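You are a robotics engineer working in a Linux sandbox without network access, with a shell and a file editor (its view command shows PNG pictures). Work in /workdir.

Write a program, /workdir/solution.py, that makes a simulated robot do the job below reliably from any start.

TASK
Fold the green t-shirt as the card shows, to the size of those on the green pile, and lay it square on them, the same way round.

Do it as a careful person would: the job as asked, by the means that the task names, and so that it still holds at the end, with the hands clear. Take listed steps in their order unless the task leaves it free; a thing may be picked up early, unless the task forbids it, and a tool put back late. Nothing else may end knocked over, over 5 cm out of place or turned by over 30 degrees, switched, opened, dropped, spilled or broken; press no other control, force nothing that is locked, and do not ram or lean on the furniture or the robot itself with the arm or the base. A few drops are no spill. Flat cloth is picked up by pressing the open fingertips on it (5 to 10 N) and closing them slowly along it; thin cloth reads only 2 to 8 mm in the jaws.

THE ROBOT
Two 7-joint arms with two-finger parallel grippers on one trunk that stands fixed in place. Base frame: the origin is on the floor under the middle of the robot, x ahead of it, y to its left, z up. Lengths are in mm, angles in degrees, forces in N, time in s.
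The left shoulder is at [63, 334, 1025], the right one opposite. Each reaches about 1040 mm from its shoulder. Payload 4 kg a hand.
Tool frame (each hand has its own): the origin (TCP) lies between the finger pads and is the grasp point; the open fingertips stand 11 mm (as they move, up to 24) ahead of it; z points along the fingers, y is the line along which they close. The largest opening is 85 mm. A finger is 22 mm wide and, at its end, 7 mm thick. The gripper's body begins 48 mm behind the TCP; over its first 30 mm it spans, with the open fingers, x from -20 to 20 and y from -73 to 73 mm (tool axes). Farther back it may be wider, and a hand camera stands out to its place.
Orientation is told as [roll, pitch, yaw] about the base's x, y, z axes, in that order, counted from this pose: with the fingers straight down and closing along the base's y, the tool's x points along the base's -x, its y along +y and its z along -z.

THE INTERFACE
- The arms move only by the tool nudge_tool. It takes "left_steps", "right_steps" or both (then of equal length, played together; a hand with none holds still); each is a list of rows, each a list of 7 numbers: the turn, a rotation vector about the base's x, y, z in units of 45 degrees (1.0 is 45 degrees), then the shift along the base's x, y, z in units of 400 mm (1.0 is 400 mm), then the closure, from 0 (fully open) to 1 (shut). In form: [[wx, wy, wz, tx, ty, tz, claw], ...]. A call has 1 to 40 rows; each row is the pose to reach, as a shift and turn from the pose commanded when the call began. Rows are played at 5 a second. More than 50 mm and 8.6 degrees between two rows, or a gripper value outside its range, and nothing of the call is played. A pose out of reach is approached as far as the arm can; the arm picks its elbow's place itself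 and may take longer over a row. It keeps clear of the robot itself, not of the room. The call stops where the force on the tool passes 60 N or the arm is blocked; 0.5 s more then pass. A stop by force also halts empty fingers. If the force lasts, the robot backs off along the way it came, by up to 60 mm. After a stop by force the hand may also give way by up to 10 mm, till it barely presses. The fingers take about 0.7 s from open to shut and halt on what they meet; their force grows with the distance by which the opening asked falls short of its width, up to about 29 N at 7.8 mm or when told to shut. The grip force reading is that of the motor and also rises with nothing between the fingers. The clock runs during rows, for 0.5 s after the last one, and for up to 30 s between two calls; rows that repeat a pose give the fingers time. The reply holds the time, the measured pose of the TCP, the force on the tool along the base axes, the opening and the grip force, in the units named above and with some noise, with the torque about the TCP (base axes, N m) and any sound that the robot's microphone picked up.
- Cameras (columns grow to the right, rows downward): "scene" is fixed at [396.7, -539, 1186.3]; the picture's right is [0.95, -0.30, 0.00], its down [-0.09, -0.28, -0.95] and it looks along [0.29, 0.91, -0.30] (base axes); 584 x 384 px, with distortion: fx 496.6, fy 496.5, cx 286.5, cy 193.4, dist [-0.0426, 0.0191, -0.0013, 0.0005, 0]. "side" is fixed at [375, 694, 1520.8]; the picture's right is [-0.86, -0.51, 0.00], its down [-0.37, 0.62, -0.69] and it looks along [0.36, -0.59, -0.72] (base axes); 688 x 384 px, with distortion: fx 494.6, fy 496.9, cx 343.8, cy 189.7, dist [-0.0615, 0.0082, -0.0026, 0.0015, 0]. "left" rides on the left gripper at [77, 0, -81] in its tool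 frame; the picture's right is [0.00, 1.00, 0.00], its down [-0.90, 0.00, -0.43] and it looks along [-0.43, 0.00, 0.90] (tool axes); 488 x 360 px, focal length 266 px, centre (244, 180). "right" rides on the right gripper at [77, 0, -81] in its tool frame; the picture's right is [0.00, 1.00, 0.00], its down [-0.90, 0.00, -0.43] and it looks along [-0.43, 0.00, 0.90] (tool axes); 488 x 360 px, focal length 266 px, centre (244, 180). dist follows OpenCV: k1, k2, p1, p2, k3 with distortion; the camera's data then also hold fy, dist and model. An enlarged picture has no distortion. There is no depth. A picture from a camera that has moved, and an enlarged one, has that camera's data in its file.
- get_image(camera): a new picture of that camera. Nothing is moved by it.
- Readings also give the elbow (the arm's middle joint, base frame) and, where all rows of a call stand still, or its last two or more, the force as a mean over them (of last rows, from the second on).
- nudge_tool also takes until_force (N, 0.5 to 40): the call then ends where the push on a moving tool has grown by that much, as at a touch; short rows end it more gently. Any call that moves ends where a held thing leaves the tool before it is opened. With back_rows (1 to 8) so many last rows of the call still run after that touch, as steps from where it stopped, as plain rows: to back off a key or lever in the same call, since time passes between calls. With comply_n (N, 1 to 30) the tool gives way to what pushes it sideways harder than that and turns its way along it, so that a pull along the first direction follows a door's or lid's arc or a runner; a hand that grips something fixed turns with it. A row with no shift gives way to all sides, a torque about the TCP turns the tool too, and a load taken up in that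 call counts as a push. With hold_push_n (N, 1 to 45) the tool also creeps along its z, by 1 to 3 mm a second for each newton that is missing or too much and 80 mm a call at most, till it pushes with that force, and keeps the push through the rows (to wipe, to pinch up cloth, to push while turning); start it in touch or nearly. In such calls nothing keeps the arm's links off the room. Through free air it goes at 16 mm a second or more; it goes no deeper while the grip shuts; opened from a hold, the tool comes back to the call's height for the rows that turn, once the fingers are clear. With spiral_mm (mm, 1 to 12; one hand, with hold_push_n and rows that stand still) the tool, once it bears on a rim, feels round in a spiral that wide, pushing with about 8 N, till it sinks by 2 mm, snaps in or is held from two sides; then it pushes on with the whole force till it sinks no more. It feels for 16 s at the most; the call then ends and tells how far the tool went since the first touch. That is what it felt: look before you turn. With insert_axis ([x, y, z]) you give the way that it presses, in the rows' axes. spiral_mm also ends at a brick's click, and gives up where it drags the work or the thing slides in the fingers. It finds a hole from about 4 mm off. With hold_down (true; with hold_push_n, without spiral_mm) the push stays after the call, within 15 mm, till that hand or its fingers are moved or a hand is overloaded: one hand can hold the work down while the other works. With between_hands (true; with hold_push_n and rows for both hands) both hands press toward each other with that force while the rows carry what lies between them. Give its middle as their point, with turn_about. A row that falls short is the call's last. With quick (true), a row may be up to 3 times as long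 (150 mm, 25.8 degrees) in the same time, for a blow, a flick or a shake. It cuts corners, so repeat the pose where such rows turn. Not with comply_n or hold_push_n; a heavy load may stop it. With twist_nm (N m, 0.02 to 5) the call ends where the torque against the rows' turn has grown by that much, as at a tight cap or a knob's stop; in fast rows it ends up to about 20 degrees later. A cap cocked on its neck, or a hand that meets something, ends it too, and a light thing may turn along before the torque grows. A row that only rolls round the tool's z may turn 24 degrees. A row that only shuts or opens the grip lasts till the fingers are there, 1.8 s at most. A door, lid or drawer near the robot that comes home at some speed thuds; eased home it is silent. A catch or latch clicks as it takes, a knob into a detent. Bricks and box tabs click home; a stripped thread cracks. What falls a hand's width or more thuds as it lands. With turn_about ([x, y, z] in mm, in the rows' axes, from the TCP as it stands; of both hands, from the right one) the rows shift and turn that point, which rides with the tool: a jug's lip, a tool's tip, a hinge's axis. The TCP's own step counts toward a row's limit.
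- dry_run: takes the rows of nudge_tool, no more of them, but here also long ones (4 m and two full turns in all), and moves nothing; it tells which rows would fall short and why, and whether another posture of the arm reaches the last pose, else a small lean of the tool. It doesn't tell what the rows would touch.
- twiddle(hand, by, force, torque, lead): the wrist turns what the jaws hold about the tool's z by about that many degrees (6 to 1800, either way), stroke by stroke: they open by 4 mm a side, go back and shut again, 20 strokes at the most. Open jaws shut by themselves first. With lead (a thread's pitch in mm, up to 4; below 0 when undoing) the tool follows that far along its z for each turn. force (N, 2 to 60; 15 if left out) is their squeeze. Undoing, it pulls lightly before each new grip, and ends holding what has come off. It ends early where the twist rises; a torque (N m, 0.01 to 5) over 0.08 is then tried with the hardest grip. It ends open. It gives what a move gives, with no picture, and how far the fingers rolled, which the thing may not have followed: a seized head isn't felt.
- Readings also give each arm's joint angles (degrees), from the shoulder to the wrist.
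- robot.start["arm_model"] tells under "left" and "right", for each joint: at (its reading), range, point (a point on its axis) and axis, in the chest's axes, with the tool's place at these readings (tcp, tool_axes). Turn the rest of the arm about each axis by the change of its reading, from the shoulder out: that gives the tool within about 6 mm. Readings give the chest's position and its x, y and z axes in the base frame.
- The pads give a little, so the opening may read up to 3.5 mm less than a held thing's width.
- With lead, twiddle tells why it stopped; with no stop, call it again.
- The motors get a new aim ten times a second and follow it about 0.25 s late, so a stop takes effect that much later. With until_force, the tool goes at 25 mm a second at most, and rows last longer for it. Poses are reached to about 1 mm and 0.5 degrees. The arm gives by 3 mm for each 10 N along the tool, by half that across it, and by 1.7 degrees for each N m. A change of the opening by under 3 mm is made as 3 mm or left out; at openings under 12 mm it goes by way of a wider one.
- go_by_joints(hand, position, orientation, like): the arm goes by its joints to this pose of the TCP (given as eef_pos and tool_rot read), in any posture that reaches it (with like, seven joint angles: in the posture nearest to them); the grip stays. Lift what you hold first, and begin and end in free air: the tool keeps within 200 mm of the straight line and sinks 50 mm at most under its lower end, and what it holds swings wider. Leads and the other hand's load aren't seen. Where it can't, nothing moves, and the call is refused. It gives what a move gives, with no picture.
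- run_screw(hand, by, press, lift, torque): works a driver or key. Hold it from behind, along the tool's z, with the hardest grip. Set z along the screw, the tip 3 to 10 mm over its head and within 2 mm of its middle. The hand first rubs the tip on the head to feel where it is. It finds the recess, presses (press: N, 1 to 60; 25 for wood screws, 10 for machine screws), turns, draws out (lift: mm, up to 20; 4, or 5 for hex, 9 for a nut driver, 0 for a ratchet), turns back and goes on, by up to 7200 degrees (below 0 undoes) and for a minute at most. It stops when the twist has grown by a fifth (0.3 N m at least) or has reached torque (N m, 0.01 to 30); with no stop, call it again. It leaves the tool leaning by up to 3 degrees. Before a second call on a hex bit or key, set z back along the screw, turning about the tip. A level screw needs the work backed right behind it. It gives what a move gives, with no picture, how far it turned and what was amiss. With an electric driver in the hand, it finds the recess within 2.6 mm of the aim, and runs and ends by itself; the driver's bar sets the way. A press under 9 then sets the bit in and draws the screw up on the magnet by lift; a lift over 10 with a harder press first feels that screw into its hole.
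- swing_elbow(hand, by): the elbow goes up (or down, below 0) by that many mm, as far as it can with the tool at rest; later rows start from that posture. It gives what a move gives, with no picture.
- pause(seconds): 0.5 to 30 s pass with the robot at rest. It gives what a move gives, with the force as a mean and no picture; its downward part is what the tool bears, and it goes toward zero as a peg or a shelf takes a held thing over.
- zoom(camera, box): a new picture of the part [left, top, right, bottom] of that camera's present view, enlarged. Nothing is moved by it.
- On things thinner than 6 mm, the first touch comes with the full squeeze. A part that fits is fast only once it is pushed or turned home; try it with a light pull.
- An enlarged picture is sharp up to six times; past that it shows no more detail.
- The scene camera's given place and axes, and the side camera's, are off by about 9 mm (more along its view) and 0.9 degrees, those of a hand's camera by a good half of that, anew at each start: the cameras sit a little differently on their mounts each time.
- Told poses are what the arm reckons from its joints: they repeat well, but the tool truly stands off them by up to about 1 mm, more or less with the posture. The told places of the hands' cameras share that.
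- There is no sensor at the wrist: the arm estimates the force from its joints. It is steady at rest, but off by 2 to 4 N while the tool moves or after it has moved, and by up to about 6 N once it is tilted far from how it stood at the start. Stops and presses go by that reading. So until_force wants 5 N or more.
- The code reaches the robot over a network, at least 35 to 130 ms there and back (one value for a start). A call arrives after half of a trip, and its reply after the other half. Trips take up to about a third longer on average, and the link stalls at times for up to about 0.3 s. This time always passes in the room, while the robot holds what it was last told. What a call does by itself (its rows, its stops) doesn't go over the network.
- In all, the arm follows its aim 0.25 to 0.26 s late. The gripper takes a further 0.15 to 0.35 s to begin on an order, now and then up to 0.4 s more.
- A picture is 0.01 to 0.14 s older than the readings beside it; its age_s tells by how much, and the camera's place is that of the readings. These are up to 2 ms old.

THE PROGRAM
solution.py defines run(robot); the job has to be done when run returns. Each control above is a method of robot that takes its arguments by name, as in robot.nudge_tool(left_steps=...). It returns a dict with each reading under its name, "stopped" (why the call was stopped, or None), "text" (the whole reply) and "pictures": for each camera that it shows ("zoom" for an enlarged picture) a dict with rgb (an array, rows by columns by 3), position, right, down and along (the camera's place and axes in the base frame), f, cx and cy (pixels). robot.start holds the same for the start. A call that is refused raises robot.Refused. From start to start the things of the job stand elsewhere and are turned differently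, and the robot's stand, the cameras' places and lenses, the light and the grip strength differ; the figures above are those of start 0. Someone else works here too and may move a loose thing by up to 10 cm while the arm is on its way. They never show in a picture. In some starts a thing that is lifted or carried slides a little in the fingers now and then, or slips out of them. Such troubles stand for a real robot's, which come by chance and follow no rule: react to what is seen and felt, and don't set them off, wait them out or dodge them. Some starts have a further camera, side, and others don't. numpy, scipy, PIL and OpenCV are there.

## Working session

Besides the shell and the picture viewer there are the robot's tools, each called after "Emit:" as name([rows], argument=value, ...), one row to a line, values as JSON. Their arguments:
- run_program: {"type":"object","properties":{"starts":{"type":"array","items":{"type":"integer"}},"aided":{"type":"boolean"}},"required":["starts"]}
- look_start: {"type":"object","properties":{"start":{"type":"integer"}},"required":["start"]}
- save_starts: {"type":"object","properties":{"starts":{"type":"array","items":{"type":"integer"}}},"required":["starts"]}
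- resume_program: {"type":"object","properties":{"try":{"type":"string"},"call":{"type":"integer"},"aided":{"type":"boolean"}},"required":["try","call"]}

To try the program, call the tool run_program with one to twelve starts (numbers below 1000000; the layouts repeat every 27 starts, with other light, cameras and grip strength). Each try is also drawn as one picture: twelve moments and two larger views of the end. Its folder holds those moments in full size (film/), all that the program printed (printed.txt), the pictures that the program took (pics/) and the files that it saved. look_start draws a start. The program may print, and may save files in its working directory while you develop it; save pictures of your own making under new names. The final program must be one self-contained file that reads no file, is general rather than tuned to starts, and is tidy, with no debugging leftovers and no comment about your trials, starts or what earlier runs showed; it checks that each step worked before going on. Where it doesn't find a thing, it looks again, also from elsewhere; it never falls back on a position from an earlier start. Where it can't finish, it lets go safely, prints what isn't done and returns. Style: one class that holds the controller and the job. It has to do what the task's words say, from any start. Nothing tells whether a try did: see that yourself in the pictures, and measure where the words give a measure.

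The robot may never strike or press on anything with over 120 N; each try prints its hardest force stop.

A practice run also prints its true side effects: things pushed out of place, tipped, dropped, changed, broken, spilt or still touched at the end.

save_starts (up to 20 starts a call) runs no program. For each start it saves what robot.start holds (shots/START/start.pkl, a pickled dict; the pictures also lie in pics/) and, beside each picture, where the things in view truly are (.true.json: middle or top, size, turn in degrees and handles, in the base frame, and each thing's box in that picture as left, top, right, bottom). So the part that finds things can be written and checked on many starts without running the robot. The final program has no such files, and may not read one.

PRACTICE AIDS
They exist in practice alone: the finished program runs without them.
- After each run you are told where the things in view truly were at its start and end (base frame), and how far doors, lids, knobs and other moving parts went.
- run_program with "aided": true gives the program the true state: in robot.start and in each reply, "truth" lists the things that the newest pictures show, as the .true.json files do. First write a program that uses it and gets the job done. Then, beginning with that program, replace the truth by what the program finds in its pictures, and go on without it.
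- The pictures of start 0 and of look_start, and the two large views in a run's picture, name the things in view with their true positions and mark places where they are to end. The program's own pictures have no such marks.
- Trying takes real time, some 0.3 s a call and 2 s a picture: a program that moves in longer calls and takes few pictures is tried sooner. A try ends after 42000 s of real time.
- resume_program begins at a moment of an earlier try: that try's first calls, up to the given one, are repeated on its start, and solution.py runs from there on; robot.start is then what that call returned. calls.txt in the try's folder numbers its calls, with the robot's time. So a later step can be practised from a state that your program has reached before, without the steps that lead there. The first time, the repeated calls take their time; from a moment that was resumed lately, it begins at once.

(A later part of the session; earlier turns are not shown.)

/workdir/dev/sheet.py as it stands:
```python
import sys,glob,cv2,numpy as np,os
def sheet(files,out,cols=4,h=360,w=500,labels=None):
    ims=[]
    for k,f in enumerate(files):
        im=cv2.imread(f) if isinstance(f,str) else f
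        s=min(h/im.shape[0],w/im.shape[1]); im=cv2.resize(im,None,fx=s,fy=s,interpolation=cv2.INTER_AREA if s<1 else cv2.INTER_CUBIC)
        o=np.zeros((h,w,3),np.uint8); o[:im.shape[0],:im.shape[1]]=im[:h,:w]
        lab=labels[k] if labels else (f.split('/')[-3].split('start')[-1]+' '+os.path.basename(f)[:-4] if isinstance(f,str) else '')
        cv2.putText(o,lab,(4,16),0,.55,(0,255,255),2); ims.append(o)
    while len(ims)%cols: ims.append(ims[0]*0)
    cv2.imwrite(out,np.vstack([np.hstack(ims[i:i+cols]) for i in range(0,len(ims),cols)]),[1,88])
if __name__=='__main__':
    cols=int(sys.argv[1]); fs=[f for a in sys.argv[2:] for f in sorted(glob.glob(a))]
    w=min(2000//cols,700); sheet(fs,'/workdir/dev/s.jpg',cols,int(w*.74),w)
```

```bash
cd /workdir/dev; cat cal.py; echo ------; cat kin.py; echo -----; cat lib2.py; echo -----; cat view.py; echo ----; cat ortho.py
```

```text
import sys,time; sys.path.insert(0,'/workdir/dev')
from view import *
from scipy.optimize import least_squares
from scipy.spatial.transform import Rotation
def axes(p): return np.array([p['right'],p['down'],p['along']]).T
def calibrate(pics):
    sift=cv2.SIFT_create(500,contrastThreshold=.02); found=[]
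    for p in pics:
        grey=cv2.cvtColor(np.ascontiguousarray(p['rgb']),cv2.COLOR_RGB2GRAY); mask=np.full(grey.shape,255,np.uint8); mask[int(.62*len(mask)):]=0
        k,d=sift.detectAndCompute(grey,mask)
        found.append((np.array([[(q.pt[0]+.25-p['cx'])/p['f'],(q.pt[1]+.25-p['cy'])/p['f'],1] for q in k]),d))
    I,J,A,B=[],[],[],[]
    for i in range(len(pics)):
        for j in range(i):
            for m,n in cv2.BFMatcher().knnMatch(found[i][1],found[j][1],k=2):
                if m.distance<.75*n.distance: I.append(i);J.append(j);A.append(found[i][0][m.queryIdx]);B.append(found[j][0][m.trainIdx])
    I,J,A,B=map(np.array,(I,J,A,B)); R=np.array([axes(p) for p in pics]); C=np.array([p['position'] for p in pics])
    def meet(x):
        Q=R@Rotation.from_rotvec(x[:3],degrees=True).as_matrix(); O=C+R@x[3:]
        a=np.einsum('nij,nj->ni',Q[I],A); b=np.einsum('nij,nj->ni',Q[J],B); d=O[J]-O[I]; n=np.cross(a,b); nn=(n*n).sum(1)
        s=(np.cross(d,b)*n).sum(1)/nn; t=(np.cross(d,a)*n).sum(1)/nn
        return (d*n).sum(1)/np.sqrt(nn)*266/np.hypot(s,t),np.minimum(s,t),(O[I]+s[:,None]*a+O[J]+t[:,None]*b)/2
    x=np.zeros(6)
    for lim in(10,2,1):
        e,s,_=meet(x); keep=(abs(e)<lim)&(s>150)&(s<1600)
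        r=least_squares(lambda x:np.r_[meet(x)[0][keep],x/[2,2,2,20,20,20]],x,loss='soft_l1',f_scale=.3); x=r.x
    e,s,X=meet(x); sd=np.sqrt(np.diag(np.linalg.inv(r.jac.T@r.jac)))*e[keep].std()
    return x,X[keep],e[keep].std(),sd
def fix(p,x):
    q=dict(p); R=axes(p); Q=R@Rotation.from_rotvec(x[:3],degrees=True).as_matrix(); q['position']=p['position']+R@x[3:]; q['right'],q['down'],q['along']=Q.T; return q
def clover(p,t):
    c=t['centre']; xs=np.arange(-130,130.); X,Y=np.meshgrid(xs,xs); a=np.radians(t['yaw']); 
    P=np.stack([c[0]+X*np.cos(a)-Y*np.sin(a),c[1]+X*np.sin(a)+Y*np.cos(a),0*X+781],-1); uv,_=project(p,P)
    im=cv2.remap(np.ascontiguousarray(p['rgb']),uv[...,0].astype('f4')-.5,uv[...,1].astype('f4')-.5,cv2.INTER_LINEAR).astype(float)
    m=(abs(X)<70)&(abs(Y+20)<62); r=im[...,0]; w=(r>(np.percentile(r[m],20)+np.percentile(r[m],95))/2)&m
    return np.array([X[w].mean(),Y[w].mean()]).round(1),im
if __name__=='__main__':
  np.set_printoptions(suppress=True,linewidth=200)
  for k in(1,12,15,16,20,26):
    pics=[load(f) for f in sorted(glob.glob(f'runs/010_start{k}/my/*cal.pkl'))]; t=[q for q in pics[4]['truth'] if q['centre'][2]==771][0]
    for sel in([0,1,2,3,4,5,6],[0,1,3,4,5,6],[1,3,4,5,6]):
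        t0=time.time(); x,X,e,sd=calibrate([pics[i] for i in sel]); near=np.hypot(*(X[:,:2]-t['centre'][:2]).T)<90
        print(k,x.round(2),len(X),round(e,2),sd.round(2),'z',np.median(X[near,2]).round(1),round(time.time()-t0,1),[clover(fix(pics[i],x),t)[0].tolist() for i in(1,4,6)])
------
import numpy as np, pickle
from scipy.spatial.transform import Rotation as Rot
R0=np.diag([-1.,1,-1])
def orient(yaw,tx=0,ty=0):
    # fingers lean toward (tx,ty), by its length in degrees
    return Rot.from_rotvec(np.radians([ty,-tx,0])).as_matrix()@Rot.from_euler('z',yaw,degrees=True).as_matrix()@R0
class Arm:
    def __init__(s,m,chest=(0,0,1024.8)):
        s.at=np.radians(m['at']); s.lim=np.radians(m['range']); s.pt=np.array(m['point'])+chest
        s.ax=np.array(m['axis']); s.ax/=np.linalg.norm(s.ax,axis=1)[:,None]
        s.tcp=np.array(m['tcp'])+chest; s.R=np.array(m['tool_axes']).T
    def fk(s,q):
        R=np.eye(3); t=np.zeros(3); P=[];A=[]
        for i in range(7):
            p=R@s.pt[i]+t; a=R@s.ax[i]; P.append(p);A.append(a)
            Q=Rot.from_rotvec(a*(q[i]-s.at[i])).as_matrix()
            R=Q@R; t=Q@(t-p)+p
        return R@s.tcp+t,R@s.R,np.array(P),np.array(A)
    def ik(s,p,R,q,it=60):
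        q=q.copy()
        for _ in range(it):
            t,M,P,A=s.fk(q)
            e=np.r_[(p-t)/300,Rot.from_matrix(R@M.T).as_rotvec()]
            if np.abs(e).max()<1e-3: break
            J=np.vstack([np.cross(A,t-P).T/300,A.T])
            dq=J.T@np.linalg.solve(J@J.T+1e-3*np.eye(6),e)
            dq*=min(1,.3/np.abs(dq).max())
            q=np.clip(q+dq,s.lim[:,0],s.lim[:,1])
        return q,np.linalg.norm(e[:3])*300,np.degrees(np.linalg.norm(e[3:]))
if __name__=='__main__':
    st=pickle.load(open('../shots/0/start.pkl','rb'))
    for h in ('left','right'):
        a=Arm(st['arm_model'][h]); t,M,P,A=a.fk(a.at)
        print(h,P.round(),np.linalg.norm(P[3]-P[1]),np.linalg.norm(P[5]-P[3]),np.linalg.norm(t-P[5]))
        q=a.at.copy(); q[3]=np.radians(2); t,M,P,A=a.fk(q); print(np.linalg.norm(P[5]-P[1]))
        q[3]=np.radians(20); t,M,P,A=a.fk(q); print(np.linalg.norm(P[5]-P[1]))
        q[3]=np.radians(145); t,M,P,A=a.fk(q); print(np.linalg.norm(P[5]-P[1]))
-----
from lib import *
import lib
T=740.5
def W(xy,h,head,lean,w,wt=None):
    a=np.radians(lean); t=tipof(w if wt is None else wt); n=unit(head)
    c=np.array(xy[:2],float)-n*(t*np.sin(a)-11*np.cos(a)*np.clip(lean/45,-1,1))
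    return P([*c,T+h+t*np.cos(a)+11*abs(np.sin(a))],head,lean,w)
def lean_for(h,xy,ht,head,least=0,reach=708):
    for l in range(int(least),86):
        if wrist(h,W(xy,ht,head,l,0),head,l)<=reach: return l
    return 85
def A(h,xy,ht,head,w,least=0): return W(xy,ht,head,lean_for(h,xy,ht,head,least),w)
def steer(h,pts,n,most=40):
    r=radial(h,pts[0]); hd=heading(h,pts[0],n)
    for k in range(11):
        c=hd+(r-hd)*k/10
        if max(lean_for(h,p,20,c) for p in pts)<=max(most,3+max(lean_for(h,p,20,r) for p in pts)): break
    return c
class E2(Base):
    def __init__(s,robot):
        s.f=open('log.txt','w')
        for h,p,like in(('left',[503,400,1150],[0,20,0,83,0,68,0]),('right',[430,-200,1050],[20,15,0,90,0,70,0])):
            r=robot.go_by_joints(hand=h,position=p,orientation=[0,0,180],like=like)
        s.robot=robot; s.r=r; s.pose={}; s.n=0; s.t0=time.time(); s.head={}
        for h in HANDS: s.pose[h]=np.array([0,0,0,-180,0,0,0.]); s.sync(h)
    def log(s,*a): print(*a,file=s.f,flush=True)
    def report(s,hs=HANDS):
        r=s.r; known=('time','left_','right_','chest','left joints','right joints','truth','stopped')
        extra=[l[:130] for l in r['text'].split('\n') if not l.startswith(known)]
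        s.log(f"#{s.robot._n} t={r['time']:.1f} real={time.time()-s.t0:.0f}",*[f"{h[0]}:{np.round(r[h+'_eef_pos'],1).tolist()} Fz{r[h+'_ft_force'][2]} o{r[h+'_opening']} g{r[h+'_gripper_force']}" for h in hs],(r['stopped'] or '')[:90],*extra)
    def shot(s,name,cam,box=None):
        p=s.look(cam,box); os.makedirs('my',exist_ok=True); s.k=getattr(s,'k',0)+1
        p=dict(p); p['truth']=s.shirt(); pickle.dump(p,open(f'my/{s.k:03d}_{name}.pkl','wb')); return p
    def survey(s,name):
        up={h:s.at(h,[*s.pose[h][:2],max(s.pose[h][2],900)]) for h in HANDS}
        s.move(left=[up['left'],P([503,400,1230],0,35,85)],right=[up['right'],P([430,-200,1050],20,20,85)],hold=1)
        s.shot(name+'_all','left'); t=s.shirt()
        for i,b in enumerate(([70,50,270,230],[210,50,410,230])): s.shot(f'{name}_z{i}','left',b)
        s.log('SURVEY',name,{k:t[k] for k in('own_corners','neck','lies_open','top_z')})
        return np.array(t['own_corners']),np.array(t['neck']),np.array(t['centre']),t
    def pinch(s,goals,w,to,name,thick=3,least=0,push=6):
        s.head={h:g[1] for h,g in goals.items()}; way={}
        for h,(xy,hd) in goals.items():
            l=max(lean_for(h,xy,70,hd,least),lean_for(h,xy,0,hd,least)); s.log('  pinch',h,np.round(xy),round(hd),l,w,to)
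            way[h]=[W(xy,70,hd,l,w),W(xy,30,hd,l,w)]; goals[h]=(xy,hd,l)
        s.move(**way,hold=1)
        for h in goals: s.shot(name+'_above',h)
        s.move(**{h:W(xy,thick+1,hd,l,w) for h,(xy,hd,l) in goals.items()},least=2)
        ws=[w,w]+list(np.linspace(w,to,4)[1:])+[to]*3
        rows={h:[s.at(h,grip=claw(o),d=[*(unit(s.head[h])*.6*(i%2*2-1)),0]) for i,o in enumerate(ws)] for h in goals}
        s.play(rows,hold_push_n=push)
        for i in range(2):
            if all(s.r[h+'_opening']<to+5 or s.r[h+'_gripper_force']>14 for h in goals): break
            s.move(**{h:s.at(h,d=[0,0,2]) for h in goals},least=3)
        for h in goals: s.shot(name+'_shut',h)
    def let_go(s,hs,w=26,name='',press=0):
        for h in hs: s.shot(name+'_end',h)
        rows={h:[s.at(h,grip=claw(w),d=[0,0,z]) for z in (.6,1.2,1.8,2.4,8,30,70,110)] for h in hs}
        s.play(rows)
-----
# usage: view.py cols mode pattern...   mode: o = ortho, r = raw
import sys,glob,pickle,numpy as np,cv2,os
sys.path.insert(0,'/workdir/dev')
from ortho import *
from sheet import sheet
def load(f):
    c=pickle.load(open(f,'rb'))
    for k in ('position','right','down','along'): c[k]=np.array(c[k],float)
    return c
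def top(c,x0=400,x1=1000,y0=50,y1=800,s=1.):
    xs=np.arange(x1,x0,-s); ys=np.arange(y1,y0,-s); X,Y=np.meshgrid(xs,ys,indexing='ij'); uv,d=project(c,np.stack([X,Y,np.full_like(X,744)],-1))
    im=cv2.remap(np.ascontiguousarray(c['rgb'][:,:,::-1]),uv[...,0].astype('f4')-.5,uv[...,1].astype('f4')-.5,cv2.INTER_CUBIC)
    for x in range(x0+100,x1,100): cv2.putText(im,str(x),(0,int((x1-x)/s)+4),0,.5,(0,0,255),1)
    for y in range(-200,y1,100): cv2.putText(im,str(y),(int((y1-y)/s)-12,im.shape[0]-4),0,.5,(0,0,255),1)
    return im
if __name__=='__main__':
    cols=int(sys.argv[1]); mode=sys.argv[2]; fs=[f for a in sys.argv[3:] for f in sorted(glob.glob(a))]
    ims=[top(load(f)) if mode=='o' else np.ascontiguousarray(load(f)['rgb'][:,:,::-1]) for f in fs]
    w=min(2000//cols,750); sheet(ims,'/workdir/dev/s.jpg',cols,int(w*(.8 if mode=='o' else .74)),w,[f.split('/')[-3].split('start')[-1]+' '+os.path.basename(f)[:-4] for f in fs])
----
import numpy as np, cv2, json, pickle
def loadpic(p):
    c=json.load(open(p+'.json')); c['rgb']=cv2.imread(p+'.png')[:,:,::-1]
    for k in ('position','right','down','along'): c[k]=np.array(c[k],float)
    return c
def project(c,P):
    d=np.asarray(P,float)-c['position']; z=d@c['along']; x=d@c['right']/z; y=d@c['down']/z
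    if 'dist' in c:
        k1,k2,p1,p2,k3=c['dist']; r=x*x+y*y; s=1+k1*r+k2*r*r+k3*r**3
        x,y=x*s+2*p1*x*y+p2*(r+2*x*x), y*s+p1*(r+2*y*y)+2*p2*x*y
    return np.stack([c['cx']+c['f']*x,c['cy']+c.get('fy',c['f'])*y],-1),z
def ortho(c,z=738,x0=400,x1=1300,y0=-550,y1=950,s=1.0):
    xs=np.arange(x1,x0,-s); ys=np.arange(y1,y0,-s)
    X,Y=np.meshgrid(xs,ys,indexing='ij'); uv,d=project(c,np.stack([X,Y,np.full_like(X,z)],-1))
    uv[d<10]=-10
    im=cv2.remap(np.ascontiguousarray(c['rgb'][:,:,::-1]),uv[...,0].astype('f4')-.5,uv[...,1].astype('f4')-.5,cv2.INTER_CUBIC)
    for x in range(int(np.ceil(x0/100))*100,int(x1),100):
        r=int((x1-x)/s); cv2.line(im,(0,r),(im.shape[1],r),(255,255,255),1); cv2.putText(im,str(x),(0,r-2),0,.45,(0,0,255),1)
    for y in range(int(np.ceil(y0/100))*100,int(y1),100):
        r=int((y1-y)/s); cv2.line(im,(r,0),(r,im.shape[0]),(255,255,255),1); cv2.putText(im,str(y),(r+2,12),0,.45,(0,0,255),1)
    return im
```

```bash
cd /workdir/dev; cat exp3.py; echo ------; cat fake.py; echo -----; cat lib.py; echo; echo ------; cat ../solution.py
```

```text
import sys,traceback; sys.path.insert(0,'/workdir/dev')
from lib2 import *
STARTS=[5,6,10,13,14,16,20,22,23,24,25,26]
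def run(robot):
    s=E2(robot)
    try: job(s,STARTS.index(int(os.getcwd().split('start')[-1])))
    except Exception: s.log(traceback.format_exc())
def nrm(v): v=np.array(v[:2],float); return v/np.linalg.norm(v)
def job(s,k):
    to=[0,3,5][k%3]; w=[30,22][k//3%2]; s.log('variant',k,'to',to,'w',w)
    late=lambda m:time.time()-s.t0>m*60
    def hang_lay(sign,to,name):
        y0,y1=(150,690) if sign>0 else (680,150); hd=lambda y:radial('left',(620,y))
        s.move(left=[s.at('left',d=[0,0,60]),A('left',(620,y0),570,hd(y0),to,40)])
        s.look('left'); t=s.shirt(); s.log('hang',t and t['own_corners'],t and t['top_z'])
        if t and t['top_z']<1200: return False
        way=[A('left',(630,y0+(y1-y0)*u**.8),20+510*(1-u),hd(y0+(y1-y0)*u),to,40*(1-u)) for u in(.0,.25,.5,.75,1)]
        s.move(left=way); s.let_go(['left'],34,name); return True
    def tip(h,c,m,depth=10):
        d=nrm(m-c); p=c[:2]+depth*d; return p,steer(h,[p],ang(d))
    def both(pl,hl,pr,hr,ll=0): return A('left',pl,hl,radial('left',pl),to,ll),A('right',pr,hr,radial('right',pr)+10,to,ll)
    s.pinch({'left':((738,95),-45)},40,to+(2 if to else 0),'g1',thick=12)
    if not hang_lay(1,to+(2 if to else 0),'g1'): to=0; s.log('LOST g1')
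    C,N,M,t=s.survey('g1')
    for n in range(4):
        a=2+np.argmax(C[2:,1]); b=a-2; s.log('diagonal',a,b)
        if C[b,1]>C[:,1].min()+40 or C[a,1]-C[b,1]<420:
            if late(35): return
            i=np.argmin(C[:,1]) if n%2==0 else np.argmax(np.linalg.norm(C-M,axis=1))
            s.pinch({'left':tip('left',C[i],M)},w,to,'g2',thick=6)
            if not hang_lay(-1 if i<2 else 1,to,'g2'): to=0; s.log('LOST g2')
            C,N,M,t=s.survey('g2'); continue
        s.pinch({'left':tip('left',C[a],M,14),'right':tip('right',C[b],M)},max(w,28),to,'g3',thick=8)
        D=490
        way=[(s.at('left',d=[0,0,60]),s.at('right',d=[0,0,60])),both((520,140+D),350,(520,140),350,15),both((470,140+D),270,(470,140),270,15),both((600,140+D),100,(600,140),100),both((815,140+D),8,(815,140),8)]
        s.move(left=[x[0] for x in way],right=[x[1] for x in way]); s.let_go(HANDS,30,'g3')
        C,N,M,t=s.survey('g3')
        if min(C[a,0],C[b,0])<760: s.log('LOST g3'); to=0
        elif t['lies_open']>.5 or late(35): break
    else: return
    c=5-a; gs=C[c,:2]; along=nrm(N-C[c]); inward=nrm(M-C[c])
    def side_lay(ps,ph,name):
        s.pinch({'left':ps,'right':ph},w,to,name,thick=5)
        D=np.linalg.norm(ps[0]-ph[0]); D=max(D,330 if k%2==0 else 355); du=(85 if k%2==0 else 45); dv=np.sqrt(D*D-du*du); s.log('D',D)
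        yh=235; ys=yh+dv
        way=[(s.at('left',d=[0,0,60]),s.at('right',d=[0,0,60])),both((500,ys),330+du,(500,yh),330,15),both((455,ys),220+du,(455,yh),220,15),both((560+du*.7,ys),90+du*.7,(560,yh),90),both((700+du,ys),40,(700,yh),30),both((780+du,ys),6,(780,yh),6)]
        s.move(left=[x[0] for x in way[:2]],right=[x[1] for x in way[:2]]); s.shot(name+'_hang','scene'); s.shot(name+'_hang','left')
        s.move(left=[x[0] for x in way[2:]],right=[x[1] for x in way[2:]]); s.let_go(HANDS,30,name)
    ps=gs+12*inward if k%2==0 else gs+55*along+12*inward
    while ps[0]<506: ps=ps+3*inward
    side_lay((ps,steer('left',[ps],ang(inward))),tip('right',C[b],M),'g4')
    C,N,M,t=s.survey('g4')
    if t['lies_open']<.75:
        if late(50) or C[c,0]<700 or C[b,0]<700: s.log('not flat'); return
        side_lay(tip('left',C[c],M,12),tip('right',C[b],M),'g4b'); C,N,M,t=s.survey('g4b')
        if t['lies_open']<.75: s.log('not flat'); return
    hf,hn=(C[0],C[1]) if C[0,0]>C[1,0] else (C[1],C[0]); sf=C[2] if C[2,0]>C[3,0] else C[3]
    v=nrm((hf+hn)/2-N); u=np.array([-v[1],v[0]]); o=N[:2]
    uv=lambda p:np.array([(p[:2]-o)@u,(p[:2]-o)@v]); s.log('frame',o,ang(v),[uv(c).round() for c in C])
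    def fold(gs,line,shift,name,end):
        o,n=line; rows={}; goals={}
        for h,p in gs.items():
            d=(p-o)@n; goals[h]=(p,steer(h,[p+shift[h]*n*.5,p-2*d*n],ang(n)+(90 if k%4>=2 and name=='near' else 0),45))
        s.pinch(goals,w,to,name,thick=4)
        for h,p in gs.items():
            d=(p-o)@n; hd=goals[h][1]; l0=goals[h][2]; q=p-d*n+shift[h]*n; r=[]
            if any(shift.values()):
                for t_ in np.linspace(0,1,6)[1:]: r.append(A(h,p+(q+.72*d*n-p)*t_,4+.66*d*t_,hd,to,l0))
                ts=np.linspace(.27,1,10)[1:]
            else: ts=np.linspace(0,1,12)[1:]
            for t_ in ts: r.append(A(h,q+d*np.cos(np.pi*t_)*n,.75*d*np.sin(np.pi*t_)+4+(end-4)*t_,hd,to,l0*(1 if name=='far' else 1-t_)))
            rows[h]=r+[r[-1]]
        s.move(**rows); s.let_go(list(gs),w+4,name)
    F=90
    fold({'left':sf[:2]-16*u+10*v,'right':hf[:2]-9*u-14*v},(o+F*u,u),{'left':90,'right':60},'far',12)
    C,N,M,t=s.survey('far')
    if late(85): return
    i=0 if np.linalg.norm(C[0]-hn)<np.linalg.norm(C[1]-hn) else 1; i=int(np.argmin(C[:2,0])); hn=C[i]; hf=C[1-i]; sn=C[3-i]
    a0=ang(hn-N)+np.degrees(np.arctan2(160,425)); v=unit(a0); u=np.array([-v[1],v[0]]); o=N[:2]; s.log('frame',o,a0,[uv(c).round() for c in C])
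    ps=o-232*u+105*v
    while ps[0]<508: ps=ps+3*u
    fold({'left':ps,'right':hn[:2]+9*u-14*v},(o-F*u,-u),{'left':0,'right':0},'near',14)
    C,N,M,t=s.survey('near')
    if late(90): return
    hm=(C[0,:2]+C[1,:2])/2; v=nrm(hm-N[:2]); u=np.array([-v[1],v[0]]); p=hm-14*v; e=N[:2]-10*v; d=np.linalg.norm(e-p)/2
    wide=k%2==1; hd=ang(u) if not wide else ang(-v)
    if wide: hd=steer('left',[e,p],hd,30)
    s.pinch({'left':(p-(0 if wide else 6)*v,hd)},80 if wide else 36,to+(2 if to else 0),'hem',thick=7); th=to+(2 if to else 0)
    s.move(left=[A('left',p+(e-p)*(1-np.cos(np.pi*t_))/2,.8*d*np.sin(np.pi*t_)+5+15*t_,hd,th) for t_ in np.linspace(0,1,17)[1:9]]); s.shot('hem_mid','scene')
    s.move(left=[A('left',p+(e-p)*(1-np.cos(np.pi*t_))/2,.8*d*np.sin(np.pi*t_)+5+15*t_,hd,th) for t_ in np.linspace(0,1,17)[9:]]); s.let_go(['left'],80 if wide else 36,'hem')
    C,N,M,t=s.survey('hem')
    if late(95): return
    p=N[:2]+25*v; hd=ang(u) if k%4<2 else steer('left',[p],ang(-v),30)
    s.pinch({'left':(p,hd)},70,0,'turn',thick=16,push=10)
    s.move(left=[A('left',p+60*v,100,hd,0),A('left',p+150*v,260,hd,0,20)]); s.shot('turn_hang','scene'); s.shot('turn_hang','left'); s.log(s.shirt())
------
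# offline stand-in: checks row limits, reach and code paths (no cloth)
import numpy as np,pickle,sys,os
from scipy.spatial.transform import Rotation as Rot
R0=np.diag([-1.,1,-1]); SH={'left':np.array([63,334,1025.]),'right':np.array([63,-334,1025.])}
class Fake:
    class Refused(Exception): pass
    def __init__(s,truths=None):
        s.start=pickle.load(open('/workdir/shots/0/start.pkl','rb')); s._n=0; s.t=0; s.truths=truths; s.i=0
        s.p={h:np.array(s.start[h+'_eef_pos']) for h in SH}; s.R={h:R0.copy() for h in SH}; s.o={h:85 for h in SH}
    def reply(s):
        s._n+=1; r=dict(stopped=None,text='',time=s.t,pictures={})
        for h in SH:
            r.update({h+'_eef_pos':s.p[h].tolist(),h+'_tool_rot':Rot.from_matrix(s.R[h]@R0).as_euler('xyz',degrees=True).tolist(),h+'_ft_force':[0,0,0],h+'_opening':max(s.o[h],2.5),h+'_gripper_force':20,h+'_joint angles':[0]*7})
        return r
    def go_by_joints(s,hand,position,orientation,like=None):
        s.p[hand]=np.array(position,float); s.R[hand]=Rot.from_euler('xyz',orientation,degrees=True).as_matrix()@R0; return s.reply()
    def nudge_tool(s,left_steps=None,right_steps=None,**kw):
        for h,rows in(('left',left_steps),('right',right_steps)):
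            if rows is None: continue
            assert len(rows)<=40; p0,Q0=s.p[h].copy(),s.R[h].copy()
            for r in rows:
                p=p0+400*np.array(r[3:6]); R=Rot.from_rotvec(np.array(r[:3])*45,degrees=True).as_matrix()@Q0
                assert np.linalg.norm(p-s.p[h])<=50 and np.degrees(Rot.from_matrix(R@s.R[h].T).magnitude())<=8.6,(h,r)
                d=np.linalg.norm(p-310*R[:,2]-SH[h])
                if d>728 or d<270: print('reach',s._n,h,p.round(),round(d))
                s.p[h],s.R[h],s.o[h]=p,R,85*(1-r[6])
            n=len(rows)
        s.t+=n*.2+.6; return s.reply()
    def get_image(s,camera):
        r=s.reply(); r['pictures']={camera:s.start['pictures'][camera],'zoom':s.start['pictures'][camera]}; r['truth']=s.truths(s) if s.truths else []; return r
    def zoom(s,camera,box): return s.get_image(camera)
-----
import numpy as np, cv2, time, pickle, os
from scipy.spatial.transform import Rotation as Rot
R0=np.diag([-1.,1,-1])
HANDS=('left','right')
def orient(yaw,tx=0,ty=0):
    return Rot.from_rotvec(np.radians([ty,-tx,0])).as_matrix()@Rot.from_euler('z',yaw,degrees=True).as_matrix()@R0
def unorient(R,near):
    z=R[:,2]; h=np.hypot(z[0],z[1]); t=np.degrees(np.arctan2(h,-z[2]))
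    tx,ty=(z[:2]/h*t) if h>1e-9 else (0,0)
    M=Rot.from_rotvec(np.radians([ty,-tx,0])).as_matrix().T@R@R0
    yaw=np.degrees(np.arctan2(M[1,0],M[0,0]))
    return np.array([yaw+360*round((near-yaw)/360),tx,ty])
def claw(mm): return float(np.clip(1-mm/85.,0,1))
class Base:
    def __init__(s,robot,yaws=(0,0),grips=None):
        s.robot=robot; s.r=robot.start; s.pose={}; s.n=0; s.t0=time.time()
        for i,h in enumerate(HANDS):
            s.pose[h]=np.array([0,0,0,yaws[i],0,0,claw(s.r[h+'_opening']) if grips is None else grips[i]],float); s.sync(h)
    def sync(s,h):
        R=Rot.from_euler('xyz',s.r[h+'_tool_rot'],degrees=True).as_matrix()@R0
        s.pose[h][:3]=s.r[h+'_eef_pos']; s.pose[h][3:6]=unorient(R,s.pose[h][3])
    def at(s,h,p=None,yaw=None,lean=None,grip=None,d=None,base=None):
        q=(s.pose[h] if base is None else base).copy()
        if p is not None: q[:len(p)]=p
        if d is not None: q[:3]+=d
        if yaw is not None: q[3]=yaw
        if lean is not None: q[4:6]=lean
        if grip is not None: q[6]=grip
        return q
    def move(s,left=None,right=None,speed=240,least=1,hold=0,turn=8.2,**kw):
        ways={h:np.atleast_2d(w) for h,w in zip(HANDS,(left,right)) if w is not None}
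        legs=len(next(iter(ways.values()))); rows={h:[] for h in ways}; last={h:s.pose[h] for h in ways}
        for k in range(legs):
            n=least
            for h in ways:
                a,b=last[h],ways[h][k]; ts=np.linspace(0,1,9)
                Rs=[orient(*(a+(b-a)*t)[3:6]) for t in ts]
                ang=8*max(np.degrees(Rot.from_matrix(p@q.T).magnitude()) for p,q in zip(Rs,Rs[1:]))
                n=max(n,int(np.ceil(np.linalg.norm(b[:3]-a[:3])/(speed/5))),int(np.ceil(ang/turn)))
            for h in ways:
                a,b=last[h],ways[h][k]; rows[h]+=[a+(b-a)*(i+1)/n for i in range(n)]; last[h]=b
        for h in ways: rows[h]+=[rows[h][-1]]*hold
        return s.play(rows,**kw)
    def play(s,rows,**kw):
        n=len(next(iter(rows.values()))); i=0
        while i<n:
            steps={h:[] for h in rows}; j=i
            while j<n and j-i<40:
                new={}
                for h in rows:
                    a,b=s.pose[h],rows[h][j]
                    w=Rot.from_matrix(orient(*b[3:6])@orient(*a[3:6]).T).as_rotvec(degrees=True)
                    new[h]=[*(w/45),*((b[:3]-a[:3])/400),np.clip(b[6],0,1)]
                if j>i and max(np.linalg.norm(v[:3]) for v in new.values())>172/45: break
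                for h in rows: steps[h].append([float(v) for v in new[h]])
                j+=1
            s.r=s.robot.nudge_tool(**{h+'_steps':v for h,v in steps.items()},**kw); s.n+=1
            bad=bool(s.r['stopped']) or 'out of reach' in s.r['text']
            for h in rows:
                s.pose[h]=rows[h][j-1].copy()
                if bad or 'hold_push_n' in kw: s.sync(h)
            s.report(rows)
            if bad: return False
            i=j
        return True
    def report(s,hs=HANDS):
        r=s.r; known=('time','left_','right_','chest','left joints','right joints')
        extra=[l for l in r['text'].split('\n') if not l.startswith(known) and not l.startswith('truth')]
        print(f"#{s.robot._n} t={r['time']:.1f} real={time.time()-s.t0:.0f}",*[f"{h[0]}:{r[h+'_eef_pos']} F{r[h+'_ft_force']} o{r[h+'_opening']} g{r[h+'_gripper_force']} q{np.round(r[h+'_joint angles']).astype(int).tolist()}" for h in hs],r['stopped'] or '',*extra,flush=True)
    def look(s,cam,box=None):
        r=s.robot.get_image(camera=cam) if box is None else s.robot.zoom(camera=cam,box=[int(b) for b in box])
        s.truth=r.get('truth')
        return r['pictures'][cam if box is None else 'zoom']
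    def shirt(s):
        t=s.truth if isinstance(s.truth,list) else (s.truth or {}).get('things',[])
        for x in t:
            if x['name']=='green t-shirt': return x
    def snap(s,*cams):
        for c in cams:
            s.look(c); t=s.shirt()
            if t: last=t
        try: print('   pic',s.robot._n,{k:last.get(k) for k in('centre','own_corners','neck','lies_open','top_z')},flush=True)
        except Exception: pass

TABLE=738.
SH={'left':np.array([63,334,1025.]),'right':np.array([63,-334,1025.])}
def unit(a): a=np.radians(a); return np.array([np.cos(a),np.sin(a)])
def ang(v): return float(np.degrees(np.arctan2(v[1],v[0])))
def wrap(a): return (a+180)%360-180
def tipof(w): return 24-(57-np.sqrt(57**2-(w/2-6)**2))
def wrist(h,p,head,lean):
    return np.linalg.norm(np.array(p[:3])-310*orient(head-180,*(lean*unit(head)))[:,2]-SH[h])
def need(h,p,head,least=0,reach=705):
    for l in range(int(least),91):
        if wrist(h,p,head,l)<=reach: return l
    return 99
def P(p,head,lean,w): return np.array([*p,head-180,*(lean*unit(head)),claw(w)],float)
def radial(h,p): return ang(np.array(p[:2])-SH[h][:2])
def heading(h,p,n):
    r=radial(h,p); return r+(n-r+90)%180-90
class Exp(Base):
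    def pinch(s,goals,w=40,push=7,rows=5,high=70):
        # goals: hand -> (xy, heading)
        up={};dn={}
        for h,(xy,hd) in goals.items():
            l=need(h,[*xy,TABLE+24+high],hd); n=unit(hd)
            print('  pinch',h,np.round(xy),round(hd),l)
            t=tipof(w); c=np.array([*(np.array(xy)-n*(t*np.sin(np.radians(l))-(11*np.cos(np.radians(l)) if l>4 else 0))),TABLE+t*np.cos(np.radians(l))+11*np.sin(np.radians(l))])
            up[h]=P(c+[0,0,high],hd,l,w); dn[h]=P(c+[0,0,12],hd,l,w)
        s.move(**{h:[s.at(h,[*up[h][:2],max(up[h][2]+60,min(s.pose[h][2],950))],base=up[h]),up[h],dn[h]] for h in goals})
        for h in goals: s.move(**{h:s.at(h,d=[0,0,-18])},until_force=6,least=4)
        s.snap(*goals)
        s.move(**{h:s.at(h,grip=1) for h in goals},least=rows,hold=1,hold_push_n=push)
        s.snap(*goals)
    def release(s,hs,w=30):
        s.move(**{h:s.at(h,grip=claw(w)) for h in hs})
        s.move(**{h:s.at(h,d=[0,0,100]) for h in hs})
    def survey(s):
        s.move(left=P([610,440,1220],0,28,85),right=P([480,-80,1150],45,35,85))
        s.snap('left','right')
        s.look('left',[0,60,244,240]);s.look('left',[200,60,444,240])

------
import sys,traceback; sys.path.insert(0,'/workdir/dev')
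from lib2 import *
def run(robot):
    s=E2(robot); os.makedirs('my',exist_ok=True)
    s.move(right=P([400,-480,1050],0,15,85))
    V=[([503,400,1230],0,35),([560,250,1200],-45,45),([720,200,1010],0,55),([640,80,1060],-85,30),([640,-70,1110],-35,25),([620,-20,1060],60,25),([620,170,1150],0,15),([627,400,1200],0,15)]
    for i,(p,hd,l) in enumerate(V):
        s.move(left=P(p,hd,l,85),hold=2); q=dict(s.look('left')); q['truth']=s.truth; pickle.dump(q,open(f'my/{i:03d}_cal.pkl','wb'))
        if i==4:
            q=dict(s.look('left',[122,60,366,240])); q['truth']=s.truth; pickle.dump(q,open(f'my/{i:03d}_zoom.pkl','wb'))
    s.move(left=P([620,600,790],0,0,30),hold=1); s.move(left=s.at('left',d=[0,0,-50]),until_force=6); s.move(left=s.at('left'),least=3); s.move(left=s.at('left',d=[0,0,50]),hold=2)
```

```bash
cd /workdir; ls start0/pics; ls runs/009_start10 runs/009_start10/my; cat runs/009_start10/log.txt | cut -c1-260 | head -90
```

```text
000_left.json
000_left.png
000_right.json
000_right.png
000_scene.json
000_scene.png
000_side.json
000_side.png
runs/009_start10:
calls.txt
film
film.png
log.txt
my
pics
printed.txt
solution.py

runs/009_start10/my:
001_g1_above.pkl
002_g1_shut.pkl
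003_g1_all.pkl
004_g1_z0.pkl
005_g1_z1.pkl
006_g2_above.pkl
007_g2_shut.pkl
008_g2_end.pkl
009_g2_all.pkl
010_g2_z0.pkl
011_g2_z1.pkl
012_g3_above.pkl
013_g3_above.pkl
014_g3_shut.pkl
015_g3_shut.pkl
016_g3_end.pkl
017_g3_end.pkl
018_g3_all.pkl
019_g3_z0.pkl
020_g3_z1.pkl
021_g4_above.pkl
022_g4_above.pkl
023_g4_shut.pkl
024_g4_shut.pkl
025_g4_hang.pkl
026_g4_hang.pkl
027_g4_end.pkl
028_g4_end.pkl
029_g4_all.pkl
030_g4_z0.pkl
031_g4_z1.pkl
032_far_above.pkl
033_far_above.pkl
034_far_shut.pkl
035_far_shut.pkl
036_far_end.pkl
037_far_end.pkl
038_far_all.pkl
039_far_z0.pkl
040_far_z1.pkl
041_near_above.pkl
042_near_above.pkl
043_near_shut.pkl
044_near_shut.pkl
045_near_end.pkl
046_near_end.pkl
047_near_all.pkl
048_near_z0.pkl
049_near_z1.pkl
050_hem_above.pkl
051_hem_shut.pkl
052_hem_mid.pkl
053_hem_end.pkl
054_hem_all.pkl
055_hem_z0.pkl
056_hem_z1.pkl
057_turn_above.pkl
058_turn_shut.pkl
059_turn_hang.pkl
060_turn_hang.pkl
variant 2 to 5 w 30
  pinch left [738  95] -45 4 40 7
#4 t=20.9 real=60 l:[738.1, 95.1, 792.5] Fz-0.7 o40.2 g0.1 
#6 t=22.0 real=102 l:[738.0, 95.0, 776.4] Fz0.3 o40.2 g0.1 
#7 t=24.8 real=324 l:[739.8, 93.7, 768.3] Fz5.9 o3.5 g14.1 
#9 t=26.9 real=477 l:[691.7, 115.9, 1009.8] Fz-1.9 o5.9 g0.0 stopped in row 7 (left hand): the held thing left the tool; the commanded pose is now the 
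hang [[670.0, 167.0, 741.0], [636.0, 225.0, 741.0], [614.0, 261.0, 746.0], [743.0, 67.0, 741.0]] 808.0
LOST g1
#11 t=29.9 real=490 l:[502.6, 399.6, 1230.0] Fz-0.6 o85.0 g0.0 r:[430.6, -200.3, 1049.9] Fz-0.4 o85.0 g0.1 
SURVEY g1 {'own_corners': [[670.0, 167.0, 741.0], [636.0, 225.0, 741.0], [614.0, 261.0, 746.0], [743.0, 67.0, 741.0]], 'neck': [669.0, 279.0, 742.0], 'lies_open': 0.26, 'top_z': 808.0}
diagonal 2 0
  pinch left [737.  75.] -50 5 30 0
#15 t=33.8 real=543 l:[736.0, 74.9, 794.8] Fz-1.9 o29.6 g0.0 
#17 t=35.0 real=643 l:[736.3, 74.8, 771.7] Fz-1.4 o29.6 g0.1 
#18 t=37.2 real=839 l:[739.6, 74.8, 768.2] Fz4.8 o4.7 g23.5 
#20 t=40.8 real=1039 l:[610.1, 151.2, 1328.4] Fz-2.1 o4.3 g36.0 
hang [[664.0, 113.0, 1028.0], [575.0, 142.0, 867.0], [591.0, 198.0, 861.0], [633.0, 144.0, 1312.0]] 1337.0
#22 t=45.8 real=1262 l:[628.2, 688.1, 777.0] Fz0.6 o4.3 g35.4 
#24 t=48.5 real=1389 l:[627.5, 688.7, 886.7] Fz-0.4 o34.3 g0.1 
#25 t=52.4 real=1398 l:[501.2, 399.4, 1222.6] Fz-1.5 o85.0 g0.0 r:[430.3, -200.4, 1050.1] Fz0.5 o85.0 g0.1 
SURVEY g2 {'own_corners': [[671.0, 408.0, 757.0], [576.0, 264.0, 751.0], [587.0, 283.0, 741.0], [642.0, 695.0, 749.0]], 'neck': [636.0, 530.0, 750.0], 'lies_open': 0.33, 'top_z': 783.0}
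diagonal 3 1
  pinch left [639. 681.] 78 0 30 0
  pinch right [577. 274.] 85 23 30 0
#29 t=56.4 real=1445 l:[636.7, 681.1, 786.0] Fz-1.0 o29.6 g0.0 r:[576.6, 270.3, 796.0] Fz0.0 o30.4 g0.1 
#32 t=57.6 real=1518 l:[637.1, 680.6, 768.3] Fz3.8 o30.0 g1.1 r:[576.7, 269.5, 774.9] Fz1.0 o30.4 g0.0 
#33 t=60.3 real=1845 l:[637.1, 681.8, 768.6] Fz5.1 o4.3 g35.9 r:[578.2, 275.7, 766.5] Fz6.2 o3.1 g7.0 
#36 t=65.7 real=2215 l:[812.4, 627.5, 772.5] Fz1.4 o4.3 g35.8 r:[807.9, 136.3, 770.2] Fz1.0 o2.7 g6.3 
#39 t=69.9 real=2372 l:[811.1, 628.4, 878.8] Fz-1.5 o30.4 g0.0 r:[808.5, 135.9, 879.1] Fz-1.3 o29.6 g0.0 
#40 t=73.7 real=2402 l:[502.6, 398.9, 1224.7] Fz-2.1 o85.0 g0.1 r:[428.9, -200.4, 1045.7] Fz-0.9 o85.0 g0.1 
SURVEY g3 {'own_corners': [[685.0, 407.0, 742.0], [881.0, 234.0, 751.0], [540.0, 319.0, 748.0], [855.0, 626.0, 747.0]], 'neck': [629.0, 563.0, 742.0], 'lies_open': 0.6, 'top_z': 788.0}
  pinch left [550. 326.] 35 0 30 0
  pinch right [876. 242.] 44 74 30 0
#44 t=79.0 real=2447 l:[549.4, 325.1, 788.3] Fz-1.5 o30.4 g0.0 r:[861.0, 228.1, 780.6] Fz0.4 o29.6 g0.1 
#47 t=80.3 real=2475 l:[549.7, 324.9, 766.1] Fz2.6 o30.4 g0.2 r:[863.5, 229.5, 765.6] Fz12.0 o29.6 g0.0 
#48 t=83.0 real=2591 l:[551.1, 324.5, 766.0] Fz6.1 o3.5 g6.1 r:[865.7, 230.1, 766.1] Fz9.6 o2.0 g35.8 
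D 336.2750369936965
#51 t=86.5 real=2787 l:[496.7, 559.4, 1178.4] Fz-1.8 o3.9 g7.6 r:[494.2, 231.3, 1089.1] Fz1.0 o2.0 g35.3 
#54 t=90.5 real=2982 l:[860.3, 559.3, 771.0] Fz0.7 o3.9 g7.1 r:[772.0, 229.4, 768.3] Fz4.9 o2.0 g35.6 
#57 t=95.2 real=3141 l:[859.4, 560.6, 879.3] Fz-1.6 o30.0 g0.1 r:[770.6, 229.0, 873.8] Fz-0.2 o30.0 g0.2 
#58 t=98.7 real=3151 l:[501.7, 400.7, 1227.0] Fz-1.3 o85.0 g0.1 r:[425.9, -200.4, 1042.1] Fz-1.2 o85.0 g0.1 
SURVEY g4 {'own_corners': [[492.0, 285.0, 751.0], [774.0, 235.0, 747.0], [869.0, 567.0, 769.0], [587.0, 476.0, 741.0]], 'neck': [677.0, 628.0, 742.0], 'lies_open': 0.78, 'top_z': 781.0}
frame [677. 628.] -96.81821457165188 [array([-143.,  363.]), array([143., 379.]), array([198.,  38.]), array([-71., 162.])]
  pinch left [852. 559.] -7 25 30 0
  pinch right [767. 250.] 25 43 30 0
#62 t=103.6 real=3186 l:[846.6, 560.6, 793.1] Fz-1.6 o30.0 g0.1 r:[755.7, 246.8, 790.1] Fz-1.2 o30.0 g0.1 
#65 t=105.0 real=3207 l:[846.7, 561.3, 768.3] Fz-0.6 o30.0 g0.2 r:[756.4, 246.7, 766.6] Fz2.4 o30.0 g0.0 
#66 t=107.8 real=3278 l:[851.5, 560.6, 768.4] Fz5.5 o3.5 g8.5 r:[760.1, 251.2, 766.8] Fz4.3 o3.9 g36.3 
#69 t=111.6 real=3395 l:[753.6, 570.3, 772.8] Fz1.5 o3.5 g7.3 r:[730.7, 248.1, 772.9] Fz2.1 o3.9 g35.9 
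#72 t=115.4 real=3468 l:[752.8, 570.1, 881.4] Fz-0.9 o33.5 g0.1 r:[731.0, 246.8, 878.5] Fz0.1 o33.9 g0.0 
#73 t=119.6 real=3478 l:[501.6, 399.9, 1222.4] Fz-1.0 o85.0 g0.0 r:[429.7, -203.6, 1041.9] Fz0.6 o85.0 g0.2 
SURVEY far {'own_corners': [[551.0, 271.0, 751.0], [743.0, 241.0, 762.0], [778.0, 576.0, 778.0], [607.0, 496.0, 741.0]], 'neck': [760.0, 636.0, 742.0], 'lies_open': 0.58, 'top_z': 778.0}
frame [760. 636.] -99.16569061465998 [array([-148.,  394.]), array([ 46., 393.]), array([27., 56.]), array([-129.,  163.])]
  pinch left [514. 569.] 81 0 30 0
  pinch right [562. 283.] 81 21 30 0
#77 t=123.6 real=3490 l:[512.9, 568.8, 786.4] Fz-0.7 o29.6 g0.1 r:[561.2, 276.2, 788.0] Fz-1.0 o29.6 g0.1 
#80 t=124.8 real=3504 l:[513.4, 569.0, 763.7] Fz2.6 o29.6 g0.1 r:[561.7, 277.1, 767.5] Fz5.7 o29.6 g0.6 
#81 t=127.0 real=3565 l:[513.2, 569.5, 763.9] Fz4.9 o0.0 g27.7 r:[563.2, 277.0, 767.9] Fz7.5 o2.7 g10.5 
#84 t=130.7 real=3663 l:[793.7, 518.7, 777.9] Fz-1.4 o0.0 g27.7 r:[656.4, 261.4, 775.5] Fz0.7 o2.7 g9.6 
#87 t=133.9 real=3760 l:[793.3, 518.5, 888.8] Fz-1.2 o33.9 g0.1 r:[655.6, 261.4, 885.2] Fz0.6 o33.5 g0.0 
#88 t=137.6 real=3771 l:[502.7, 399.8, 1227.5] Fz-0.1 o84.6 g0.0 r:[428.1, -200.0, 1044.3] Fz-0.4 o85.0 g0.0 
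SURVEY near {'own_corners': [[647.0, 261.0, 755.0], [738.0, 239.0, 763.0], [774.0, 573.0, 780.0], [607.0, 496.0, 741.0]], 'neck': [760.0, 636.0, 742.0], 'lies_open': 0.54, 'top_z': 780.0}
  pinch left [696. 270.] -10 0 36 0
#92 t=141.1 real=3786 l:[695.5, 269.4, 790.4] Fz-0.5 o36.3 g0.0 
#94 t=142.2 real=3805 l:[695.4, 269.7, 768.4] Fz-2.0 o36.3 g0.2 
#95 t=145.4 real=3907 l:[698.3, 268.9, 766.5] Fz7.8 o4.3 g14.5 
#97 t=148.5 real=3992 l:[725.6, 455.1, 925.3] Fz-1.5 o3.5 g36.0 
#99 t=151.0 real=4064 l:[756.9, 646.3, 778.4] Fz-1.7 o3.5 g35.9 
#101 t=154.0 real=4137 l:[756.7, 646.1, 889.4] Fz-1.3 o36.3 g0.1 
#102 t=158.3 real=4148 l:[500.6, 400.8, 1223.3] Fz-2.0 o85.0 g0.1 r:[428.1, -199.8, 1044.7] Fz-0.9 o85.0 g0.1 
SURVEY hem {'own_corners': [[726.0, 547.0, 785.0], [827.0, 575.0, 742.0], [778.0, 578.0, 761.0], [607.0, 496.0, 741.0]], 'neck': [762.0, 632.0, 742.0], 'lies_open': 0.28, 'top_z': 787.0}
  pinch left [758. 607.] 80 19 70 0
#106 t=162.7 real=4181 l:[755.9, 607.4, 782.9] Fz-0.3 o70.6 g0.0 
#108 t=164.0 real=4217 l:[755.6, 606.7, 770.3] Fz1.0 o70.6 g0.4 
#109 t=166.8 real=4329 l:[762.9, 609.8, 774.0] Fz13.1 o14.4 g11.6 
#110 t=168.5 real=4420 l:[761.6, 610.1, 774.0] Fz11.6 o10.9 g32.8 
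#112 t=170.7 real=4512 l:[724.1, 456.6, 1012.6] Fz1.0 o10.9 g31.7 
{'name': 'green t-shirt', 'centre': [711.0, 422.0, 938.0], 'corners': [[632.0, 453.0, 888.0], [683.0, 345.0, 934.0], [770.0, 350.0, 929.0], [731.0, 511.0, 963.0]], 'top_z': 1027.0, 'own_corners': [[674.0, 471.0, 1007.0], [763.0, 444.0, 936.0], [726.0, 432.0, 9
```

View /workdir/start0/pics/000_side.png

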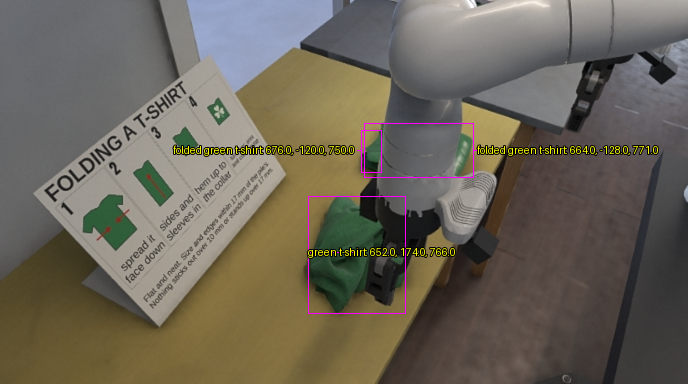

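```bash
cd /workdir; python3 dev/view.py 4 o "runs/009_start*/my/*g1_all.pkl"; ls runs/009_start*/my/*_all.pkl | sed 's/.*my.//' | cut -c5- | sort | uniq -c
```

```text
      7 far_all.pkl
     12 g1_all.pkl
     11 g2_all.pkl
     12 g3_all.pkl
      9 g4_all.pkl
      2 g4b_all.pkl
      7 hem_all.pkl
      7 near_all.pkl
```

```bash
cd /workdir; python3 dev/view.py 4 o "runs/009_start*/my/*g3_all.pkl"; cp dev/s.jpg dev/a.jpg; python3 dev/view.py 4 o "runs/009_start*/my/*g4_all.pkl" "runs/009_start*/my/*g4b_all.pkl"; cp dev/s.jpg dev/b.jpg;  python3 dev/view.py 4 o "runs/009_start*/my/*g1_all.pkl"; cp dev/s.jpg dev/c.jpg
```

```text
(no output)
```

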